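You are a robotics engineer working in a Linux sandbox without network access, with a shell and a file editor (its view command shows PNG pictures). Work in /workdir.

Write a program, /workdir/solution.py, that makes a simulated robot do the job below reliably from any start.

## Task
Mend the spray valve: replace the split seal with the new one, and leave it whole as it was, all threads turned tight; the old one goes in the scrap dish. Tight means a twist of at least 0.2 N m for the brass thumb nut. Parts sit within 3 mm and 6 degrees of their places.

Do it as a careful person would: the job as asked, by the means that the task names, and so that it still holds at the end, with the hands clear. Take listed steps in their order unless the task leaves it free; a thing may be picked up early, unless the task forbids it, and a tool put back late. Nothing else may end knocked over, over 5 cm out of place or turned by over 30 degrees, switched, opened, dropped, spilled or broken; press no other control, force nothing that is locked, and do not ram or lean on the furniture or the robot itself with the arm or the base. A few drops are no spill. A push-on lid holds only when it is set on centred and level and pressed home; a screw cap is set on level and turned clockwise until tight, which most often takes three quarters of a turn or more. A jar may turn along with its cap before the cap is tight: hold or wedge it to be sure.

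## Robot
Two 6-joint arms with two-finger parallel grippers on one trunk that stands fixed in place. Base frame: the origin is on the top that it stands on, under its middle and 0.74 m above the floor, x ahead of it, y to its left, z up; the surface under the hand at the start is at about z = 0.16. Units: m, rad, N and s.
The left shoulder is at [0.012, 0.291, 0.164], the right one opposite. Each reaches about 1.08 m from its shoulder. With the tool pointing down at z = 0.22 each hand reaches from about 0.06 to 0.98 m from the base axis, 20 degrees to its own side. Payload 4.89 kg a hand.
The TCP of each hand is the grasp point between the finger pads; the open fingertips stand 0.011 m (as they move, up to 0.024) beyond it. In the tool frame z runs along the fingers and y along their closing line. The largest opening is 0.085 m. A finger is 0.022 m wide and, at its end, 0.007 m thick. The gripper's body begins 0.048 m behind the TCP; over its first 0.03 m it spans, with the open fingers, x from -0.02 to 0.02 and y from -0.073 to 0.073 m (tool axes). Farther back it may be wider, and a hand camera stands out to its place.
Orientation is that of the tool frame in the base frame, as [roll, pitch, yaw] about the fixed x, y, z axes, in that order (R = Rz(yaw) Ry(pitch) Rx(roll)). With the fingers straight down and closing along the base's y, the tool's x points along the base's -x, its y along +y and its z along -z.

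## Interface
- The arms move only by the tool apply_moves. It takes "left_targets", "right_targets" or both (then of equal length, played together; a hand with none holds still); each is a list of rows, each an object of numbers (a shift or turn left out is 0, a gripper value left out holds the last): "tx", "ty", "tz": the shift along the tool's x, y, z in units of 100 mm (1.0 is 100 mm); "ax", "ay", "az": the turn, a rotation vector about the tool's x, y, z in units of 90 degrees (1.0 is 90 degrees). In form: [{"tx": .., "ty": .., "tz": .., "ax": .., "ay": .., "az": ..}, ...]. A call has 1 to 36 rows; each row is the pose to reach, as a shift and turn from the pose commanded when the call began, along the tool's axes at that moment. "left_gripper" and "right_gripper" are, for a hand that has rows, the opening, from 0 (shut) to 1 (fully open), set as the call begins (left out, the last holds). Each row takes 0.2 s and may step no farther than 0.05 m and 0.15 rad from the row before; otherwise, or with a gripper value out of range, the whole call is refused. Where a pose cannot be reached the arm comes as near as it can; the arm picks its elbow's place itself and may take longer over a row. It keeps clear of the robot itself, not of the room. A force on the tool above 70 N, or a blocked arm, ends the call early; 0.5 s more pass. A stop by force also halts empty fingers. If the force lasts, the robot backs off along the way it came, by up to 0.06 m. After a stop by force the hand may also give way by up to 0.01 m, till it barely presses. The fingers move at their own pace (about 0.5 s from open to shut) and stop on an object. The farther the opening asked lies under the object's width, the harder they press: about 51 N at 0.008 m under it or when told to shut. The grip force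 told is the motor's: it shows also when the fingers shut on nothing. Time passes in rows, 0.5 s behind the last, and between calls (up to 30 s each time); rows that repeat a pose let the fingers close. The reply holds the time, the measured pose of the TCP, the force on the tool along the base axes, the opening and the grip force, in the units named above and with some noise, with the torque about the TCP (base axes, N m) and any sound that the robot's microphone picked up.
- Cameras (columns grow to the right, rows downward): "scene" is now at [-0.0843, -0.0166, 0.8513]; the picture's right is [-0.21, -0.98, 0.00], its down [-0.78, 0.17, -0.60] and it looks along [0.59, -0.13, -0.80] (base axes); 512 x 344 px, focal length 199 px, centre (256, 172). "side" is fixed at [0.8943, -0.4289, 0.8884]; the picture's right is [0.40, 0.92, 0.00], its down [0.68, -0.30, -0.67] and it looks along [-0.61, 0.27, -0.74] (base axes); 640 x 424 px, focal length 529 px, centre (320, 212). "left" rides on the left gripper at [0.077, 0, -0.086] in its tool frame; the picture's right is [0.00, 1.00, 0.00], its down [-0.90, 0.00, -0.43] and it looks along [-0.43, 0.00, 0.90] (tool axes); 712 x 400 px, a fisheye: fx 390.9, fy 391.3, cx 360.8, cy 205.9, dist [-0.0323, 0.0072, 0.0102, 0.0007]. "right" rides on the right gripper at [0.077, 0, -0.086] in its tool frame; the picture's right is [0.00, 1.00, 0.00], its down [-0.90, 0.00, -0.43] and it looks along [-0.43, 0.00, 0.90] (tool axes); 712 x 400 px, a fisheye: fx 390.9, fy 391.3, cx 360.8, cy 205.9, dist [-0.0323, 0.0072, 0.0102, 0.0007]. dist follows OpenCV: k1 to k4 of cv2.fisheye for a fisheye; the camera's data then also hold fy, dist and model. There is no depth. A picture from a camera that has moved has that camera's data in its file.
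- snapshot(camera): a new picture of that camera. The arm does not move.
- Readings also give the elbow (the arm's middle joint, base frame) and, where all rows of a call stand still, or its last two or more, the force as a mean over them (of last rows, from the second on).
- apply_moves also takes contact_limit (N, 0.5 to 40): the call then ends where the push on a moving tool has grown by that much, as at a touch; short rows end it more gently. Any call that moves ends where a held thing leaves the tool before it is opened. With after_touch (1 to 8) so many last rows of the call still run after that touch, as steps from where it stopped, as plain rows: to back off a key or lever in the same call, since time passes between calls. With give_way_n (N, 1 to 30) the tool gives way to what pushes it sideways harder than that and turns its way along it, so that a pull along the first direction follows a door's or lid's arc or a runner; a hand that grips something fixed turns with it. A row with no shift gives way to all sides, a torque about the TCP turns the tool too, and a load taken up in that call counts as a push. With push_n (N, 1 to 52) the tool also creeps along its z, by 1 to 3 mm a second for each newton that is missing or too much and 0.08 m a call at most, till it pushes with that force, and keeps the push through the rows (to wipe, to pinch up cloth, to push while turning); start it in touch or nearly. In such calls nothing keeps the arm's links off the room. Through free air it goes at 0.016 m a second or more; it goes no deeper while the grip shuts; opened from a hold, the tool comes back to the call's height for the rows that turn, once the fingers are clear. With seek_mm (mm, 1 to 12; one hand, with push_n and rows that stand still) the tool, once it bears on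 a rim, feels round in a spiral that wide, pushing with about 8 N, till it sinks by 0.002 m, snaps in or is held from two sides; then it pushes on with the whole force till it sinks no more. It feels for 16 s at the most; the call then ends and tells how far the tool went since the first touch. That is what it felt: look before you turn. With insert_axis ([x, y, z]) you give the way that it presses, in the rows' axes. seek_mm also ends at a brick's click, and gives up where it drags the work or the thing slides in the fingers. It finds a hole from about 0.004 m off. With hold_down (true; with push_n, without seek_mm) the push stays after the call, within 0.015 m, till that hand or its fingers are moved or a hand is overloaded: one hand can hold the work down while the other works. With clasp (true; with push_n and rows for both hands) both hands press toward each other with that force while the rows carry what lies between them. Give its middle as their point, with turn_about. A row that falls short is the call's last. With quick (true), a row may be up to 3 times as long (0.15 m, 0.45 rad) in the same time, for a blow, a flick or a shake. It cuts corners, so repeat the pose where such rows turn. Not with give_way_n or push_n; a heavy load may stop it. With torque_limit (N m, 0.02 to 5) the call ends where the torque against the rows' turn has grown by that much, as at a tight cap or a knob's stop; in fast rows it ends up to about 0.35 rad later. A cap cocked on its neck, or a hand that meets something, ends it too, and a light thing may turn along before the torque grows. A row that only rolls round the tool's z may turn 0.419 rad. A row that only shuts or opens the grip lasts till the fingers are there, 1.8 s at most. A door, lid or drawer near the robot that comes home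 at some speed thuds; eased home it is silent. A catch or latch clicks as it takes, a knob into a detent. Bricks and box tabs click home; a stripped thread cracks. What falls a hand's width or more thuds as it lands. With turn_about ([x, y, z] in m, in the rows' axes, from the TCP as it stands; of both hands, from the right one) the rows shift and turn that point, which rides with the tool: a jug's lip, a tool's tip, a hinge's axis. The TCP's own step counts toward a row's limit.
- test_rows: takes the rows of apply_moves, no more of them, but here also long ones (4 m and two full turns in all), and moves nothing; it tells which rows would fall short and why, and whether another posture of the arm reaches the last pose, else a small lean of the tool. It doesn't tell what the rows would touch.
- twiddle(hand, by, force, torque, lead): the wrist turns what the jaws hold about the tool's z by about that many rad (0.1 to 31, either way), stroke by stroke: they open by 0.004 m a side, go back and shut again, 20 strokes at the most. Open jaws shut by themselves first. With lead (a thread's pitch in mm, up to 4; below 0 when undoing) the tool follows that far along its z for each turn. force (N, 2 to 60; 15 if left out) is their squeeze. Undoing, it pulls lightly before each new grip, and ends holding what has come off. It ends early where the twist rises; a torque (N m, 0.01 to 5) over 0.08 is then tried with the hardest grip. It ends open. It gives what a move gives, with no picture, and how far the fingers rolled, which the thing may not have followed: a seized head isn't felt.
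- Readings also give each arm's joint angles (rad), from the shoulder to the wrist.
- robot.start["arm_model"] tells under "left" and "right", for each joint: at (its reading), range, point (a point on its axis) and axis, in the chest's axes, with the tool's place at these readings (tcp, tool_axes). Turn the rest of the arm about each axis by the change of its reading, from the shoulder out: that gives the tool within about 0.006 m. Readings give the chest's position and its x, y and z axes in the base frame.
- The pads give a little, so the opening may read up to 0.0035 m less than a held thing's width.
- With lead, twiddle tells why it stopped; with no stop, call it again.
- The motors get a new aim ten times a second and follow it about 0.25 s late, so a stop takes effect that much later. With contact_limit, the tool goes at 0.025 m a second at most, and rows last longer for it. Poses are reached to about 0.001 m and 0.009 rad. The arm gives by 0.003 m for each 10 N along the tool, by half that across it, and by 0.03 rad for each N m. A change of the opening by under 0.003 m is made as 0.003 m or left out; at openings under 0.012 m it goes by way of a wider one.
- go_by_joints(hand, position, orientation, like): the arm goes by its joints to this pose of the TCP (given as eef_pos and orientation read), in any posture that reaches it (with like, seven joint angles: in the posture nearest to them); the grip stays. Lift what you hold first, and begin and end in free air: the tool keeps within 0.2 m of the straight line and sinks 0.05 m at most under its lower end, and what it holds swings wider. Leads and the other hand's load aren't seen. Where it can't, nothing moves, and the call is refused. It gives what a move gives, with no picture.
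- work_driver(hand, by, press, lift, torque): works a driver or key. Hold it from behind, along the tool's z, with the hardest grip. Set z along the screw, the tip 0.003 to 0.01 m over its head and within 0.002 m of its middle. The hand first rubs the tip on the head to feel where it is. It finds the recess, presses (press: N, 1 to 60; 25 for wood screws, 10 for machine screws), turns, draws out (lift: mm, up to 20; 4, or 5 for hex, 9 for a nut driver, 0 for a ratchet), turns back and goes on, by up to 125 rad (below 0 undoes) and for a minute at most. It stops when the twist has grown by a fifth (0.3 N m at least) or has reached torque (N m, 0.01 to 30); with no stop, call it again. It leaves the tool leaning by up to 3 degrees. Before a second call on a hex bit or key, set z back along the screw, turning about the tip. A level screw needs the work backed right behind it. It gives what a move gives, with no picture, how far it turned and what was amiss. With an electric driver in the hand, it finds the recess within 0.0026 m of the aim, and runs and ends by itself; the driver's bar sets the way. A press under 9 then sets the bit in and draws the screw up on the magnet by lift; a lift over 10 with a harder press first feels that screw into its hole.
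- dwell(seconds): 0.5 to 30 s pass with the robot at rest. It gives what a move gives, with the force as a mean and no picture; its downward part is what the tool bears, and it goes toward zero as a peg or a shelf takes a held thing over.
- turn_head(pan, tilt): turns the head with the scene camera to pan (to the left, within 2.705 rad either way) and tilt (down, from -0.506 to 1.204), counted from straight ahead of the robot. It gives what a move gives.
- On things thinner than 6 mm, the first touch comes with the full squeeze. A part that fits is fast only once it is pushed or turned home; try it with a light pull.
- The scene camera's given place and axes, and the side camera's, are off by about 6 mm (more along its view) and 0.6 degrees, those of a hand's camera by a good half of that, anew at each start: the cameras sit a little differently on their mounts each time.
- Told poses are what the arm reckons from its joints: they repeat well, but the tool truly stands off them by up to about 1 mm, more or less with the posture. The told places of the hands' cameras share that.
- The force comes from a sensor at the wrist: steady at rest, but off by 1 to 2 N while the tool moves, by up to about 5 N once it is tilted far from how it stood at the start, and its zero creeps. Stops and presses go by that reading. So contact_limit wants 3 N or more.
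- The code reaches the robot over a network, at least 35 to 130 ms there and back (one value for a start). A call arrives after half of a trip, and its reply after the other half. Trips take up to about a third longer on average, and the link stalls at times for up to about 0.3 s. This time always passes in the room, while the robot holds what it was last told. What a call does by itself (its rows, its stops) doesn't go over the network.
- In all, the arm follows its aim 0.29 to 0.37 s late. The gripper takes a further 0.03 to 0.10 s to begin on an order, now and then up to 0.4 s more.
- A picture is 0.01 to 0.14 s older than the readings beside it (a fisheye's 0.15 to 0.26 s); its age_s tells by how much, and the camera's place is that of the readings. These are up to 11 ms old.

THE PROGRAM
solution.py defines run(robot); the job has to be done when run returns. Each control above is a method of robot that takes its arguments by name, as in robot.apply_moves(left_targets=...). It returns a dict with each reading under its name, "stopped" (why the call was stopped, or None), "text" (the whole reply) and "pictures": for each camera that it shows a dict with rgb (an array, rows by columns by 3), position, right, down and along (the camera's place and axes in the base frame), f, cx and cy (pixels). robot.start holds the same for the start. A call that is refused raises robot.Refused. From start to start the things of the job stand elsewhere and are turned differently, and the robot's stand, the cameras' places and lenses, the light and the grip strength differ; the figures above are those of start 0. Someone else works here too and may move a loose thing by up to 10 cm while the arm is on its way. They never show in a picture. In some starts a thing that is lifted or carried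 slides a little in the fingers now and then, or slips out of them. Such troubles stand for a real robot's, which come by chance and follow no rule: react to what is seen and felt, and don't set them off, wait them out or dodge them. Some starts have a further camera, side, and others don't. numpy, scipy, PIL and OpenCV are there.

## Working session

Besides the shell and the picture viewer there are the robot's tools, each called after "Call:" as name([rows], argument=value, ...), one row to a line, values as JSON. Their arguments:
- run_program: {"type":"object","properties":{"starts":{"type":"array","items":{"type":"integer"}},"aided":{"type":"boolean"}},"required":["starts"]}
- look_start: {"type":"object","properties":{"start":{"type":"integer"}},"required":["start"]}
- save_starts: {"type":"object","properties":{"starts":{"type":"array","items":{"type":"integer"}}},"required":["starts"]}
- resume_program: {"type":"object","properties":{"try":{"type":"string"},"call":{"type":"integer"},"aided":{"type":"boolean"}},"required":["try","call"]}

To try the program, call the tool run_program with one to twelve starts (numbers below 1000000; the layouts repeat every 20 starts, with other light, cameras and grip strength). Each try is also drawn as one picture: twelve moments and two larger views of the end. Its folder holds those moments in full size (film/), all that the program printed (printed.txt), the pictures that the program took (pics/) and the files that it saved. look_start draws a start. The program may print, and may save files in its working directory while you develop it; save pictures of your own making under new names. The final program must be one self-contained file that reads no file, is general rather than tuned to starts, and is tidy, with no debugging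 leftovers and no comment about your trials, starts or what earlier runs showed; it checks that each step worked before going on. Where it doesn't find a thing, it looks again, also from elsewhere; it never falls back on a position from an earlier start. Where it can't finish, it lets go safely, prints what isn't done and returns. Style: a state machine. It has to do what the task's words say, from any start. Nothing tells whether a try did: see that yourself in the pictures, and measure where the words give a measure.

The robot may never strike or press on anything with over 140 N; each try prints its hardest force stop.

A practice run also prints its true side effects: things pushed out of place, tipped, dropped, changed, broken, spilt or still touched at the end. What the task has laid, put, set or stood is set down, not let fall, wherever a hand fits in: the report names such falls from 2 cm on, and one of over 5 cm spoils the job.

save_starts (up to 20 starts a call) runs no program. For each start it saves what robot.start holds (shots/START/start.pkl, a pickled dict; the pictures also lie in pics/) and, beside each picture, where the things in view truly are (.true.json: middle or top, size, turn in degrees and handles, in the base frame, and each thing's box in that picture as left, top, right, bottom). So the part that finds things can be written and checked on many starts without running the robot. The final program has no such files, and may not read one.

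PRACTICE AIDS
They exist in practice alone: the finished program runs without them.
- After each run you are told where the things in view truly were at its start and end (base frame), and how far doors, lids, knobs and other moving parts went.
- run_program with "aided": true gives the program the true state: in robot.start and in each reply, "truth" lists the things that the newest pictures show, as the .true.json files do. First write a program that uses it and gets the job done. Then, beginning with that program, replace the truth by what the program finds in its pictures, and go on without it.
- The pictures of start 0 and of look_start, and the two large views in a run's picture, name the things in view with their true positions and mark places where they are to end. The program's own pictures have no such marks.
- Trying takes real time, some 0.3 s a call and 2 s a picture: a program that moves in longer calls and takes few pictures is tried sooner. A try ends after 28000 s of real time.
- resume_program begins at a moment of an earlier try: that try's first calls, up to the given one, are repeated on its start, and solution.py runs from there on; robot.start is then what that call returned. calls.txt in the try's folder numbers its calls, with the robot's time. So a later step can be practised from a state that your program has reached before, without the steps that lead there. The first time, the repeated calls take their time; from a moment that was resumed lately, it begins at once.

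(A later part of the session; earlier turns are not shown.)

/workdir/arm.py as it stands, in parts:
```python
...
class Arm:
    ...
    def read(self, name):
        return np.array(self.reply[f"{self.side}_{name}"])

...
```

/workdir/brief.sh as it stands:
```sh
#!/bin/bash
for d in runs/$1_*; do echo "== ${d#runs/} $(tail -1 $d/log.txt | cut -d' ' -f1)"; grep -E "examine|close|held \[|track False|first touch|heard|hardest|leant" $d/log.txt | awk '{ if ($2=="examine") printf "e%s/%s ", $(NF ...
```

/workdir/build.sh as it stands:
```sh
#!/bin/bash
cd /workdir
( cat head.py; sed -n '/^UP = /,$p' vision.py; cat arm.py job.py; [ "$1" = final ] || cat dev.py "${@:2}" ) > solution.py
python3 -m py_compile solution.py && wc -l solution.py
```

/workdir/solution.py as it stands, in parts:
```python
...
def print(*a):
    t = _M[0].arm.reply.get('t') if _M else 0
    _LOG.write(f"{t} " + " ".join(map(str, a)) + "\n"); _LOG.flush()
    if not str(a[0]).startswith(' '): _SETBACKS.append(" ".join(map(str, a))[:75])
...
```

Call:
run_program(starts=[1004,2024,3006,4012,5014,6009,7003,8010,9008,10015,11007,12001], aided=false)

```text
start 1004: the program ran to its end; ended at 724 s after 436 calls; force stops 0; side effects: none; picture: runs/027_start1004/film.png
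truly, at the start (base frame, m): clamped spray valve middle [0.232, -0.077, 0.059], turned -109.0 degrees; new seal middle [0.283, -0.312, 0.013], turned 100.0 degrees; spray face middle [0.214, -0.129, 0.1], turned -109.0 degrees; brass thumb nut middle [0.214, -0.129, 0.117], turned -109.0 degrees; spv scrap top [0.346, 0.133, 0.004], turned -109.0 degrees; spray valve leaflet middle [0.552, -0.105, 0.133], turned -93.0 degrees; scrap dish middle [0.346, 0.133, 0.013], turned -109.0 degrees; spares board middle [0.34, -0.3, 0.004], turned -90.0 degrees; green t-shirt middle [0.392, -0.827, 0.044], its own corners (two of the hem, then the upper outer ends) [[0.297, -0.837, 0.005], [0.402, -0.808, 0.002], [0.312, -0.957, 0.012], [0.322, -0.767, 0.001]], the middle of its top edge [0.503, -0.86, 0.005], 12% lying open
truly, at the end (base frame, m): clamped spray valve middle [0.232, -0.077, 0.059], turned -109.0 degrees; new seal middle [0.213, -0.129, 0.094], turned 101.0 degrees; spray face middle [0.214, -0.128, 0.101], turned -75.0 degrees; brass thumb nut middle [0.214, -0.129, 0.117], turned 168.0 degrees; split seal middle [0.346, 0.135, 0.009], turned -108.0 degrees; spv scrap top [0.346, 0.133, 0.004], turned -109.0 degrees; scrap dish middle [0.346, 0.133, 0.013], turned -109.0 degrees; spray valve leaflet middle [0.552, -0.105, 0.133], turned -93.0 degrees
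grasp (spray face): stopped in row 3 (left hand): the held thing left the t | grasp (thumb nut): it did not come up | grasp (thumb nut): it did not come up | grasp (thumb nut): it has been moved | The nut is tightened to 0.36 N m. | The valve is mended and the split seal is in the dish.

start 2024: the program ran to its end; ended at 604 s after 346 calls; force stops 0; side effects: none; picture: runs/027_start2024/film.png
truly, at the start (base frame, m): clamped spray valve middle [0.232, -0.077, 0.059], turned -109.0 degrees; new seal middle [0.283, -0.312, 0.013], turned 100.0 degrees; spray face middle [0.214, -0.129, 0.1], turned -109.0 degrees; brass thumb nut middle [0.214, -0.129, 0.117], turned -109.0 degrees; spv scrap top [0.346, 0.133, 0.004], turned -109.0 degrees; spray valve leaflet middle [0.552, -0.105, 0.133], turned -93.0 degrees; scrap dish middle [0.346, 0.133, 0.013], turned -109.0 degrees
truly, at the end (base frame, m): clamped spray valve middle [0.232, -0.077, 0.059], turned -109.0 degrees; new seal middle [0.213, -0.129, 0.094], turned 102.0 degrees; spray face middle [0.215, -0.129, 0.101], turned -107.0 degrees; brass thumb nut middle [0.214, -0.129, 0.117], turned 168.0 degrees; split seal middle [0.348, 0.133, 0.009], turned -108.0 degrees; spv scrap top [0.346, 0.133, 0.004], turned -109.0 degrees; scrap dish middle [0.346, 0.133, 0.013], turned -109.0 degrees; spray valve leaflet middle [0.552, -0.105, 0.133], turned -93.0 degrees
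The nut is tightened to 0.41 N m. | The valve is mended and the split seal is in the dish.

start 3006: the program ran to its end; ended at 595 s after 356 calls; force stops 0; side effects: none; picture: runs/027_start3006/film.png
truly, at the start (base frame, m): clamped spray valve middle [0.352, -0.04, 0.059], turned -71.0 degrees; new seal middle [0.261, -0.266, 0.013], turned 174.0 degrees; spray face middle [0.37, -0.092, 0.1], turned -71.0 degrees; brass thumb nut middle [0.37, -0.092, 0.117], turned -71.0 degrees; spv scrap top [0.325, 0.224, 0.004], turned -50.0 degrees; spray valve leaflet middle [0.572, -0.14, 0.133], turned -89.0 degrees; spares board middle [0.34, -0.25, 0.004], turned -90.0 degrees; scrap dish middle [0.325, 0.224, 0.013], turned -50.0 degrees
truly, at the end (base frame, m): clamped spray valve middle [0.352, -0.04, 0.059], turned -71.0 degrees; new seal middle [0.369, -0.092, 0.094], turned 177.0 degrees; spray face middle [0.369, -0.092, 0.101], turned -71.0 degrees; brass thumb nut middle [0.37, -0.092, 0.117], turned -167.0 degrees; split seal middle [0.324, 0.223, 0.009], turned -72.0 degrees; spv scrap top [0.325, 0.223, 0.004], turned -50.0 degrees; scrap dish middle [0.325, 0.223, 0.013], turned -50.0 degrees
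The nut is tightened to 0.41 N m. | The valve is mended and the split seal is in the dish.

start 4012: the program ran to its end; ended at 614 s after 375 calls; force stops 0; side effects: none; picture: runs/027_start4012/film.png
truly, at the start (base frame, m): clamped spray valve middle [0.293, 0.006, 0.059], turned -122.0 degrees; new seal middle [0.257, -0.249, 0.013], turned -172.0 degrees; spray face middle [0.263, -0.041, 0.1], turned -122.0 degrees; brass thumb nut middle [0.263, -0.041, 0.117], turned -122.0 degrees; spv scrap top [0.312, 0.238, 0.004], turned -129.0 degrees; spray valve leaflet middle [0.528, 0.063, 0.133], turned -89.0 degrees; scrap dish middle [0.312, 0.238, 0.013], turned -129.0 degrees; spares board middle [0.311, -0.222, 0.004], turned -104.0 degrees
truly, at the end (base frame, m): clamped spray valve middle [0.292, 0.006, 0.059], turned -123.0 degrees; new seal middle [0.262, -0.041, 0.094], turned 177.0 degrees; spray face middle [0.262, -0.04, 0.1], turned -144.0 degrees; brass thumb nut middle [0.262, -0.04, 0.117], turned 37.0 degrees; split seal middle [0.312, 0.24, 0.009], turned -121.0 degrees; spv scrap top [0.312, 0.238, 0.004], turned -129.0 degrees; scrap dish middle [0.312, 0.238, 0.013], turned -129.0 degrees; spray valve leaflet middle [0.528, 0.063, 0.133], turned -89.0 degrees
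The nut is tightened to 0.36 N m. | The valve is mended and the split seal is in the dish.

start 5014: the program ran to its end; ended at 583 s after 347 calls; force stops 0; side effects: none; picture: runs/027_start5014/film.png
truly, at the start (base frame, m): clamped spray valve middle [0.261, -0.046, 0.059], turned -68.0 degrees; new seal middle [0.289, -0.286, 0.013], turned 138.0 degrees; spray face middle [0.281, -0.097, 0.1], turned -68.0 degrees; brass thumb nut middle [0.281, -0.097, 0.117], turned -68.0 degrees; spv scrap top [0.37, 0.144, 0.004], turned -88.0 degrees; spray valve leaflet middle [0.566, -0.024, 0.133], turned -84.0 degrees; scrap dish middle [0.37, 0.144, 0.013], turned -88.0 degrees; spares board middle [0.321, -0.258, 0.004], turned -87.0 degrees
truly, at the end (base frame, m): clamped spray valve middle [0.261, -0.046, 0.059], turned -68.0 degrees; new seal middle [0.28, -0.097, 0.094], turned 140.0 degrees; spray face middle [0.281, -0.098, 0.101], turned -69.0 degrees; brass thumb nut middle [0.281, -0.097, 0.117], turned -155.0 degrees; split seal middle [0.369, 0.144, 0.009], turned -70.0 degrees; spv scrap top [0.37, 0.144, 0.004], turned -88.0 degrees; scrap dish middle [0.37, 0.144, 0.013], turned -88.0 degrees; spray valve leaflet middle [0.566, -0.024, 0.133], turned -84.0 degrees
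The nut is tightened to 0.34 N m. | The valve is mended and the split seal is in the dish.

start 6009: the program ran to its end; ended at 657 s after 388 calls; force stops 0; side effects: none; picture: runs/027_start6009/film.png
truly, at the start (base frame, m): clamped spray valve middle [0.311, -0.06, 0.059], turned -85.0 degrees; new seal middle [0.235, -0.363, 0.013], turned 90.0 degrees; spray face middle [0.316, -0.115, 0.1], turned -85.0 degrees; brass thumb nut middle [0.316, -0.115, 0.117], turned -85.0 degrees; spv scrap top [0.275, 0.169, 0.004], turned -66.0 degrees; spray valve leaflet middle [0.514, -0.049, 0.133], turned -88.0 degrees; scrap dish middle [0.275, 0.169, 0.013], turned -66.0 degrees
truly, at the end (base frame, m): clamped spray valve middle [0.311, -0.061, 0.059], turned -85.0 degrees; new seal middle [0.315, -0.116, 0.094], turned 90.0 degrees; spray face middle [0.316, -0.116, 0.101], turned -86.0 degrees; brass thumb nut middle [0.315, -0.115, 0.117], turned -179.0 degrees; split seal middle [0.275, 0.169, 0.009], turned -38.0 degrees; spv scrap top [0.275, 0.169, 0.004], turned -66.0 degrees; scrap dish middle [0.275, 0.169, 0.013], turned -66.0 degrees; spray valve leaflet middle [0.514, -0.049, 0.133], turned -88.0 degrees
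grasp (spray face): it has been moved | The nut is tightened to 0.35 N m. | The valve is mended and the split seal is in the dish.

start 7003: the program ran to its end; ended at 594 s after 352 calls; force stops 0; side effects: none; picture: runs/027_start7003/film.png
truly, at the start (base frame, m): clamped spray valve middle [0.349, -0.026, 0.059], turned -124.0 degrees; new seal middle [0.353, -0.235, 0.013], turned -26.0 degrees; spray face middle [0.318, -0.071, 0.1], turned -124.0 degrees; brass thumb nut middle [0.318, -0.071, 0.117], turned -124.0 degrees; spv scrap top [0.339, 0.228, 0.004], turned -104.0 degrees; spray valve leaflet middle [0.573, -0.049, 0.133], turned -87.0 degrees; scrap dish middle [0.339, 0.228, 0.013], turned -104.0 degrees; spares board middle [0.334, -0.238, 0.004], turned -87.0 degrees
truly, at the end (base frame, m): clamped spray valve middle [0.349, -0.026, 0.059], turned -125.0 degrees; new seal middle [0.318, -0.071, 0.094], turned -27.0 degrees; spray face middle [0.317, -0.072, 0.101], turned -123.0 degrees; brass thumb nut middle [0.317, -0.071, 0.117], turned 129.0 degrees; split seal middle [0.338, 0.229, 0.009], turned -124.0 degrees; spv scrap top [0.339, 0.228, 0.004], turned -104.0 degrees; scrap dish middle [0.339, 0.228, 0.013], turned -104.0 degrees; spray valve leaflet middle [0.573, -0.049, 0.133], turned -87.0 degrees
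The nut is tightened to 0.35 N m. | The valve is mended and the split seal is in the dish.

start 8010: the program ran to its end; ended at 617 s after 375 calls; force stops 0; side effects: none; picture: runs/027_start8010/film.png
truly, at the start (base frame, m): clamped spray valve middle [0.311, 0.028, 0.059], turned -120.0 degrees; new seal middle [0.303, -0.229, 0.013], turned -162.0 degrees; spray face middle [0.283, -0.019, 0.1], turned -120.0 degrees; brass thumb nut middle [0.283, -0.019, 0.117], turned -120.0 degrees; spv scrap top [0.357, 0.254, 0.004], turned -70.0 degrees; spray valve leaflet middle [0.555, 0.066, 0.133], turned -86.0 degrees; scrap dish middle [0.357, 0.254, 0.013], turned -70.0 degrees; spares board middle [0.311, -0.206, 0.004], turned -91.0 degrees
truly, at the end (base frame, m): clamped spray valve middle [0.311, 0.028, 0.059], turned -121.0 degrees; new seal middle [0.283, -0.02, 0.094], turned 179.0 degrees; spray face middle [0.282, -0.02, 0.1], turned -138.0 degrees; brass thumb nut middle [0.283, -0.019, 0.117], turned 41.0 degrees; split seal middle [0.357, 0.256, 0.009], turned -114.0 degrees; spv scrap top [0.357, 0.254, 0.004], turned -70.0 degrees; scrap dish middle [0.357, 0.254, 0.013], turned -70.0 degrees; spray valve leaflet middle [0.555, 0.066, 0.133], turned -86.0 degrees
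The nut is tightened to 0.37 N m. | The valve is mended and the split seal is in the dish.

start 9008: the program ran to its end; ended at 918 s after 526 calls; force stops 0; side effects: none; picture: runs/027_start9008/film.png
truly, at the start (base frame, m): clamped spray valve middle [0.171, -0.096, 0.059], turned -143.0 degrees; new seal middle [0.199, -0.323, 0.013], turned -143.0 degrees; spray face middle [0.127, -0.129, 0.1], turned -143.0 degrees; brass thumb nut middle [0.127, -0.129, 0.117], turned -143.0 degrees; spv scrap top [0.207, 0.103, 0.004], turned -86.0 degrees; spray valve leaflet middle [0.464, -0.15, 0.133], turned -89.0 degrees; green t-shirt middle [0.292, -0.827, 0.044], its own corners (two of the hem, then the upper outer ends) [[0.197, -0.837, 0.005], [0.302, -0.808, 0.002], [0.211, -0.957, 0.012], [0.222, -0.768, 0.001]], the middle of its top edge [0.403, -0.86, 0.005], 12% lying open; scrap dish middle [0.207, 0.103, 0.013], turned -86.0 degrees; spares board middle [0.251, -0.297, 0.004], turned -92.0 degrees
truly, at the end (base frame, m): clamped spray valve middle [0.17, -0.095, 0.059], turned -143.0 degrees; new seal middle [0.126, -0.128, 0.094], turned -144.0 degrees; spray face middle [0.126, -0.128, 0.101], turned -139.0 degrees; brass thumb nut middle [0.126, -0.128, 0.117], turned -125.0 degrees; split seal middle [0.207, 0.104, 0.009], turned -144.0 degrees; spv scrap top [0.207, 0.103, 0.004], turned -86.0 degrees; scrap dish middle [0.207, 0.103, 0.013], turned -86.0 degrees; spray valve leaflet middle [0.464, -0.15, 0.133], turned -89.0 degrees
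grasp (diffuser): it has been moved | grasp (thumb nut): stopped in row 3 (left hand): the held thing left the to | grasp (thumb nut): stopped in row 1 (left hand): the held thing left the to | grasp (thumb nut): stopped in row 3 (left hand): the held thing left the to | engage (thumb nut): the thread does not take | engage (thumb nut): the thread does not take | The nut is tightened to 0.41 N m. | The valve is mended and the split seal is in the dish.

start 10015: the program ran to its end; ended at 628 s after 390 calls; force stops 0; side effects: none; picture: runs/027_start10015/film.png
truly, at the start (base frame, m): clamped spray valve middle [0.325, 0.035, 0.059], turned -76.0 degrees; new seal middle [0.339, -0.121, 0.01], turned 115.0 degrees; spray face middle [0.339, -0.018, 0.1], turned -76.0 degrees; brass thumb nut middle [0.339, -0.018, 0.117], turned -76.0 degrees; spv scrap top [0.339, 0.268, 0.004], turned -81.0 degrees; spray valve leaflet middle [0.554, -0.033, 0.133], turned -91.0 degrees; spares board middle [0.312, -0.195, 0.004], turned -97.0 degrees; scrap dish middle [0.339, 0.268, 0.013], turned -81.0 degrees
truly, at the end (base frame, m): clamped spray valve middle [0.325, 0.035, 0.059], turned -76.0 degrees; new seal middle [0.338, -0.019, 0.094], turned 33.0 degrees; spray face middle [0.339, -0.018, 0.101], turned -76.0 degrees; brass thumb nut middle [0.339, -0.018, 0.117], turned -179.0 degrees; split seal middle [0.339, 0.268, 0.009], turned -72.0 degrees; spv scrap top [0.339, 0.267, 0.004], turned -81.0 degrees; scrap dish middle [0.339, 0.267, 0.013], turned -81.0 degrees; spray valve leaflet middle [0.554, -0.033, 0.133], turned -91.0 degrees
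fit (diffuser): the valve is not under it | The nut is tightened to 0.38 N m. | The valve is mended and the split seal is in the dish.

start 11007: the program ran to its end; ended at 582 s after 350 calls; force stops 0; side effects: none; picture: runs/027_start11007/film.png
truly, at the start (base frame, m): clamped spray valve middle [0.206, 0.018, 0.059], turned -112.0 degrees; new seal middle [0.323, -0.146, 0.013], turned -63.0 degrees; spray face middle [0.186, -0.033, 0.1], turned -112.0 degrees; brass thumb nut middle [0.186, -0.033, 0.117], turned -112.0 degrees; spv scrap top [0.327, 0.273, 0.004], turned -79.0 degrees; spray valve leaflet middle [0.544, -0.091, 0.133], turned -90.0 degrees; scrap dish middle [0.327, 0.273, 0.013], turned -79.0 degrees
truly, at the end (base frame, m): clamped spray valve middle [0.206, 0.018, 0.059], turned -112.0 degrees; new seal middle [0.186, -0.033, 0.094], turned -64.0 degrees; spray face middle [0.186, -0.033, 0.101], turned -109.0 degrees; brass thumb nut middle [0.185, -0.033, 0.117], turned 163.0 degrees; split seal middle [0.326, 0.275, 0.009], turned -108.0 degrees; spv scrap top [0.327, 0.273, 0.004], turned -79.0 degrees; scrap dish middle [0.327, 0.273, 0.013], turned -79.0 degrees
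The nut is tightened to 0.36 N m. | The valve is mended and the split seal is in the dish.

start 12001: the program ran to its end; ended at 592 s after 351 calls; force stops 0; side effects: none; picture: runs/027_start12001/film.png
truly, at the start (base frame, m): clamped spray valve middle [0.22, -0.055, 0.059], turned -130.0 degrees; new seal middle [0.366, -0.24, 0.013], turned 90.0 degrees; spray face middle [0.185, -0.097, 0.1], turned -130.0 degrees; brass thumb nut middle [0.185, -0.097, 0.117], turned -130.0 degrees; spv scrap top [0.318, 0.152, 0.004], turned -85.0 degrees; spray valve leaflet middle [0.574, -0.092, 0.133], turned -83.0 degrees; spares board middle [0.323, -0.299, 0.004], turned -91.0 degrees; scrap dish middle [0.318, 0.152, 0.013], turned -85.0 degrees
truly, at the end (base frame, m): clamped spray valve middle [0.22, -0.055, 0.059], turned -131.0 degrees; new seal middle [0.184, -0.097, 0.094], turned 89.0 degrees; spray face middle [0.184, -0.097, 0.101], turned -122.0 degrees; brass thumb nut middle [0.184, -0.097, 0.117], turned 151.0 degrees; split seal middle [0.317, 0.153, 0.009], turned -132.0 degrees; spv scrap top [0.318, 0.152, 0.004], turned -85.0 degrees; scrap dish middle [0.318, 0.152, 0.013], turned -85.0 degrees; spray valve leaflet middle [0.574, -0.092, 0.133], turned -83.0 degrees
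The nut is tightened to 0.36 N m. | The valve is mended and the split seal is in the dish.
```

```bash
cd /workdir; ./brief.sh 027 | sed 's/e0\.[789][0-9] //g; s/c0\.[5-9][0-9] //g'; sed -n '/== find thumb nut call [23][0-9][0-9]/,$p' runs/027_start9008/log.txt | grep -v "test left\|close\|== find\|== grasp" | cut -c1-150 | head -90;  sed -n '/== grasp diffuser call 2/,/== find spray face/p' runs/027_start10015/log.txt | cut -c1-150
```

```text
== 027_start10015 628.0
e0.77/t20 h([-0.7 -0.0 21.4]) e0.55 h([0.6 0.0 19.1]) h([0.8 0.1 14.2]) h([0.8 0.1 15.2]) h([0.2 0.0 20.1]) e0.54 
== 027_start1004 723.5
h([-1.1 0.0 21.3]) e0.55 h([0.5 -0.1 20.9]) h([0.1 0.2 15.5]) e0.69 c0.00 e0.00 h([-0.3 0.1 26.5]) e0.57 
== 027_start11007 582.3
h([1.0 0.0 21.2]) e0.55 h([-1.1 0.1 19.6]) h([-0.1 -0.2 15.9]) h([0.2 -0.0 19.6]) e0.54 
== 027_start12001 591.6
h([0.1 0.0 21.9]) e0.48 h([0.4 -0.1 20.6]) h([-0.3 -0.0 16.0]) h([0.6 -0.1 21.7]) e0.50 
== 027_start2024 604.0
c0.46 h([-0.7 0.0 21.3]) e0.53 h([0.2 -0.3 21.8]) h([-0.0 0.0 15.5]) h([-0.4 0.1 21.2]) e0.49 
== 027_start3006 595.0
h([-0.9 0.0 21.3]) e0.60 h([-0.5 0.1 21.4]) h([-0.4 0.1 16.2]) h([-0.7 -0.0 22.9]) e0.53 
== 027_start4012 613.9
h([-0.2 0.0 21.4]) e0.57 h([0.2 -0.1 20.5]) h([0.5 -0.2 15.1]) h([-0.5 0.1 21.7]) e0.54 
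== 027_start5014 582.6
h([-1.5 -0.0 21.0]) e0.57 h([0.4 0.1 21.1]) h([-0.2 -0.3 15.2]) h([-0.4 -0.4 21.7]) e0.52 
== 027_start6009 656.7
c0.34 h([-0.8 0.0 22.1]) e0.52 h([0.3 -0.3 19.3]) c0.00 e0.00/t180 h([0.5 -0.2 15.7]) <292 -0.0002]}> h([-1.8 0.0 22.8]) c0.49 e0.50 
== 027_start7003 593.8
h([0.4 -0.0 21.1]) e0.64 h([0.2 0.1 20.9]) <224 0.0001]}> h([1.3 0.1 16.1]) h([0.3 0.0 21.2]) e0.55 
== 027_start8010 616.8
h([-0.3 -0.0 20.9]) e0.62 h([-0.8 -0.0 20.6]) h([0.6 -0.1 15.4]) h([-0.2 -0.0 22.6]) e0.59 
== 027_start9008 918.1
h([-1.5 0.0 21.1]) e0.53 c0.00 e0.21/t90 h([0.5 0.3 19.6]) h([-0.0 0.4 15.6]) h([-1.0 0.4 22.4]) h([-1.0 0.3 22.8]) e0.85/t180 e0.61/t89 c0.46 h([0.2 0.4 21.6]) e0.48 
514.6    examine [229.9 -170.8 7.8] -> [229.8 -170.8 7.3] t0 mark 0.83  pic 309
514.6    plan [229.8 -170.8 27.5] [ 0.48  0.   -0.  ]
518.6       313 [230.1 -170.9 27.7] F[0.4, 0.1, 0.8] T0.01 w0.0404 g0.1 q1.552  
528.0       317 [230.5 -170.8 62.7] F[0.9, -0.4, -0.8] T-0.02 w0.0248 g49.8 q1.55  
530.3       318 [230.3 -171.3 165.4] F[0.4, -0.3, -0.4] T-0.04 w0.0116 g0.1 q1.552 3 (left hand): the held thing left  
531.6 grasp (thumb nut): stopped in row 3 (left hand): the held thing left the tool; the commanded pose is now the measured one
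531.6  == recover thumb nut call 318
545.5    examine [230.3 -171.3 6.0] -> [219.9 -158.9 7.9] t0 mark 0.79  pic 327
545.5    plan [219.9 -158.9 28.1] [ 0.72  0.   -0.  ]
549.1       331 [220.5 -159.3 28.1] F[-0.2, -0.1, 0.7] T0.01 w0.0404 g0.1 q1.799  
558.5       335 [220.2 -159.0 63.3] F[1.1, -0.5, -1.0] T-0.03 w0.0248 g0.0 q1.798  
560.8       336 [220.2 -158.9 86.5] F[0.2, 0.5, 0.1] T0.0 w0.0116 g0.1 q1.798 1 (left hand): the held thing left  
561.6 grasp (thumb nut): stopped in row 1 (left hand): the held thing left the tool; the commanded pose is now the measured one
561.6  == recover thumb nut call 336
576.0    examine [220.2 -158.9 6.0] -> [212.1 -154.2 7.9] t0 mark 0.77  pic 345
576.0    plan [212.1 -154.2 28.1] [-1.2  0.  -0. ]
582.6       349 [212.6 -154.4 27.9] F[0.8, 0.9, 0.2] T0.0 w0.0404 g0.1 q-0.113  
591.4       353 [212.4 -154.2 62.9] F[0.9, 0.2, -0.4] T-0.02 w0.0248 g49.4 q-0.117  
593.7       354 [212.5 -154.4 164.9] F[0.3, 0.2, 0.2] T-0.02 w0.0116 g0.1 q-0.117 3 (left hand): the held thing left  
595.0 grasp (thumb nut): stopped in row 3 (left hand): the held thing left the tool; the commanded pose is now the measured one
595.0  == recover thumb nut call 354
607.2    examine [212.5 -154.4 6.0] -> [224.9 -161.1 7.7] t0 mark 0.82  pic 363
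607.2    plan [224.9 -161.1 27.9] [ 0.48  0.   -0.  ]
611.1       367 [224.8 -160.6 28.5] F[0.3, -0.2, -0.3] T-0.03 w0.0404 g0.0 q1.553  
620.5       371 [224.3 -160.3 63.0] F[0.6, -0.7, -0.7] T-0.05 w0.026 g49.6 q1.552  
624.1  == fit thumb nut call 372
626.1    track True [127.4 -128.1 100.5]
626.1    stud [126.5 -128.5 114.2] pic 374
626.1    held [-1.0 0.4 22.4] ok True  w0.026 g49.9
628.4  == engage thumb nut call 375
628.4       376 [125.1 -128.5 146.8] F[0.6, 0.7, 0.9] T-0.02 w0.026 g50.2 q1.204 3 (left hand): the force on the too 
636.2       378 [127.3 -128.1 151.5] F[-0.2, 0.2, 0.0] T-0.01 w0.026 g49.9 q-2.194  
639.5 engage (thumb nut): the thread does not take
639.5  == recover thumb nut call 378
640.6  == fit thumb nut call 379
647.9    track True [127.1 -128.1 100.5]
647.9    stud [126.2 -128.3 114.2] pic 382
647.9    held [-1.0 0.3 22.8] ok True  w0.0248 g49.7
650.1  == engage thumb nut call 383
650.1       384 [125.8 -128.7 143.2] F[2.7, -0.1, 0.5] T0.0 w0.0248 g49.4 q1.206  
651.5 engage (thumb nut): the thread does not take
651.5  == recover thumb nut call 384
652.8  == lay thumb nut call 385
652.8    park [230.0 -170.0 6.0] 0.40
654.5       388 [229.3 -171.3 28.3] F[1.2, -0.3, 0.7] T0.0 w0.0248 g49.5 q1.471 29 (left hand): the force on the to 
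677.8    examine [230.1 -170.6 5.5] -> [229.7 -171.5 7.2] t180 mark 0.85  pic 398
677.8    plan [239.3 -163.2 25.3] [ 0.72  0.96 -0.63]
682.9       402 [238.3 -163.4 25.5] F[-2.2, 2.3, -0.1] T0.33 w0.0408 g0.1 q1.306  
692.8       406 [238.1 -163.5 60.4] F[-2.8, 1.6, -1.3] T0.28 w0.026 g49.6 q1.306  
700.0  == lay thumb nut call 408
700.0    park [270.0 -290.0 6.0] -0.00
702.1       413 [252.1 -289.7 33.6] F[-0.1, -1.4, 3.3] T0.08 w0.026 g49.7 q1.257 32 (left hand): the force on the to 
720.1    examine [270.9 -290.2 22.3] -> [272.9 -290.0 19.4] t89 mark 0.61  pic 421
720.1    plan [281.6 -289.9 35.4] [ 0.01  0.5  -0.72]
725.4       425 [281.5 -290.2 35.5] F[-0.2, 0.6, 0.5] T0.02 w0.0408 g0.1 q0.902  
734.3       429 [281.9 -290.3 69.9] F[-0.1, 0.6, -0.2] T0.03 w0.026 g49.8 q0.897  
740.7  == lay thumb nut call 431
740.7    park [280.0 -170.0 6.0] 0.40
742.4       435 [269.0 -174.8 25.0] F[0.1, -1.9, 3.2] T0.19 w0.0256 g50.0 q1.703 34 (left hand): the force on the to 
767.4    examine [280.3 -169.8 11.5] -> [278.6 -171.7 6.9] t0 mark 0.86  pic 445
767.4    plan [278.6 -171.7 27.1] [ 0.  0. -0.]
772.2       449 [279.4 -172.4 26.8] F[0.5, 0.0, 0.2] T0.0 w0.0404 g0.0 q1.007  
781.0       453 [279.3 -172.3 61.5] F[0.2, -0.1, -0.3] T-0.02 w0.0248 g50.0 q1.007  
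784.6  == fit thumb nut call 454
786.5    track True [127.1 -128.1 100.5]
786.5    stud [126.5 -128.3 114.2] pic 456
786.5    held [0.2 0.4 21.6] ok True  w0.0248 g49.9
788.9  == engage thumb nut call 457
788.9       458 [126.9 -128.3 143.0] F[0.6, 0.7, 1.3] T-0.02 w0.0248 g49.3 q1.21 3 (left hand): the force on the too 
796.7       460 [126.0 -128.6 142.2] F[0.1, 0.3, -0.1] T0.01 w0.0248 g49.9 q-2.19 6 (left hand): the force on the too 
801.0  == screw thumb nut call 462
811.6    track True [126.0 -127.9 100.5]
813.7       471 [125.7 -128.1 137.6] F[0.5, -0.2, 0.2] T-0.03 w0.0408 g0.1 q1.854  
820.5       477 [125.7 -127.8 138.0] F[0.5, -0.1, -0.2] T0.0 w0.0256 g49.4 q-2.695  
829.8       481 [125.9 -128.2 138.1] F[0.4, -1.8, 0.0] T0.0 w0.026 g49.8 q-2.698  
839.2       485 [126.0 -128.1 138.1] F[0.1, -3.0, -0.2] T0.02 w0.0248 g50.3 q-2.697  
848.5       489 [125.8 -128.1 138.0] F[1.3, -3.9, -0.1] T0.01 w0.026 g49.8 q-2.698  
858.6       493 [126.1 -128.4 137.6] F[0.4, -4.1, -0.3] T0.02 w0.0248 g49.5 q-2.698  
868.4       497 [125.6 -127.8 137.5] F[0.4, -0.7, -0.4] T0.0 w0.0256 g49.8 q-2.702  
877.7       501 [126.6 -128.1 138.7] F[-0.4, 0.1, 0.4] T-0.41 w0.0248 g49.4 q1.564 5 (left hand): the torque grew by t 
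884.1 The nut is tightened to 0.41 N m.
900.6    examine [126.0 -127.9 117.0] -> [125.7 -128.1 117.6] t0 mark 0.48  pic 515
906.0    dish [207.0 104.6 0.0] true None
913.5    examine [206.8 104.4 9.1] -> [206.6 104.2 9.7] t0 mark 0.76  pic 523
913.5  == finish split seal call 523
918.1 The valve is mended and the split seal is in the dish.
386.4  == grasp diffuser call 233
386.4    plan [280.8 -170.5 31.6] [ 0.  0. -0.]
389.4       237 [281.3 -170.9 31.8] F[0.6, 0.4, 0.0] T0.01 w0.056 g0.0 q0.993  
396.8    close diffuser [-0.3 0.3 1.0] mark 0.81
396.8    close diffuser [-0.3 0.3 1.0] mark 0.81
398.0       241 [281.1 -170.7 66.9] F[0.1, -0.1, -1.1] T-0.03 w0.0372 g20.7 q0.993  
401.5  == fit diffuser call 242
403.5    track True [339.1 -18.2 96.8]
403.5    stud [339.1 -18.2 96.8] pic 244
403.5    held [0.6 0.0 19.1] ok True  w0.0372 g20.6
405.8       246 [340.1 -18.8 118.1] F[0.2, 0.6, 0.8] T0.01 w0.0369 g19.4 q0.745  
407.8 fit (diffuser): the valve is not under it
407.8  == recover diffuser call 246
409.5  == fit diffuser call 247
410.7    track True [338.9 -18.1 96.8]
410.7    stud [338.9 -18.1 96.8] pic 249
410.7    held [0.8 0.1 14.2] ok True  w0.0369 g19.7
412.9       251 [340.3 -18.1 118.3] F[0.3, 0.2, 0.7] T0.0 w0.0369 g19.7 q0.744 7 (left hand): the force on the too 
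417.1  == find diffuser call 253
423.9    examine [339.5 -18.0 104.1] -> [339.0 -18.0 103.5] t0 mark 0.84  pic 259
423.9  == find spray face call 259
```

```bash
cd /workdir; ./build.sh final; cp solution.py final_before_polish.py; awk 'length>120 {print FILENAME":"FNR": "length": "$0}' vision.py arm.py job.py; python3 - <<'E'
import ast,re,collections
src=open('solution.py').read(); t=ast.parse(src)
names=collections.Counter(re.findall(r'[A-Za-z_][A-Za-z_0-9]*',src))
for n in ast.walk(t):
    if isinstance(n,(ast.FunctionDef,ast.ClassDef)) and names[n.name]<2: print('unused?',n.name)
    if isinstance(n,ast.Name) and isinstance(n.ctx,ast.Store) and names[n.id]<2: print('unused var',n.id)
    if isinstance(n,ast.alias) and names[n.asname or n.name]<2: print('unused import',n.name)
    if isinstance(n,ast.Attribute) and isinstance(n.ctx,ast.Store) and names[n.attr]<2: print('unused attr',n.attr)
E
grep -n "#" solution.py; sed -n 1,20p solution.py
```

```text
1254 solution.py
vision.py:137: 121:                 found = cv2.morphologyEx(grey * ramp(1 - brightest / around, 0.1, 0.4), cv2.MORPH_CLOSE, np.ones((5, 5)))
vision.py:191: 122:             edges.append([a[side | cap] for a in (points, np.cross(UP, outward), wall * outward + end * UP, side != cap)])
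vision.py:196: 133:         edges.append([outward * (shape.radius + shape.knurl) + UP * heights, UP + 0 * outward, outward, np.ones(len(heights), bool)])
vision.py:390: 121:     flat = max((fit(views, shape, Pose(start, UP), SHIFT, first) for start, first in starts), key=lambda found: found[1])
job.py:243: 126:             arm.send([(middle - 0.0003 * angle * UP - attitude(arm.yaw - angle).apply(self.held.centre), arm.yaw - angle, 0.0)
job.py:344: 124:         points = np.array([[[*self.valve[:2], 0.02] + r * heading(a) for r in np.arange(0.05, 0.12, 0.01)] for a in angles])
job.py:489: 122:         return np.hypot(*off[:2]) < 0.003 and abs(off[2]) < 0.0022 and pose.tilt < 0.1 and (part is not NUT or self.tight)
job.py:540: 126:                 cost += 3 * again + 0.1 * abs(yaw) + 0.2 * abs(lean) + 0.5 * abs(lean - righting) + 200 * max(0.002 - past, 0)
job.py:563: 134:                 options.append((cost.flat[index] + 0.1 * abs(yaw) + self.crowding(pos, yaw, lean, open_for(part)), path, (spot, yaw)))
job.py:600: 124:             self.arm.grip(max(open_for(self.part), self.arm.read("grip_width")) if self.step < len(STEPS) else FULL_OPENING)
job.py:615: 123:         now, mark = max((fit([view], shape, pose, SHIFT, first) for first in (NEARBY, COARSE)), key=lambda found: found[1])
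unused? stow
unused? survey
unused? unscrew
unused? engage
unused? screw
unused? recover
636:    seat: float  # height of the part's middle on the valve
637:    width: float  # opening of the fingers when they hold it
638:    squeeze: float  # opening to ask for
639:    past: float  # how far the fingertips go past its middle
721:    # ---- states
919:    # ---- looking
1085:    # ---- judging and planning
1189:    # ---- handling
"""Mends the spray valve: takes it apart, scraps the split seal, fits the new one and screws it shut."""

from contextlib import suppress
from dataclasses import dataclass
from enum import Enum, auto
from functools import cached_property
from itertools import cycle, product

import cv2
import numpy as np
from scipy.ndimage import map_coordinates
from scipy.optimize import least_squares
from scipy.spatial.transform import Rotation

UP = np.array([0.0, 0.0, 1.0])


@dataclass(frozen=True)
class Shape:
    """A turned part: a cylinder with a bore, and rings of dark dots (count, radius) on top."""
```

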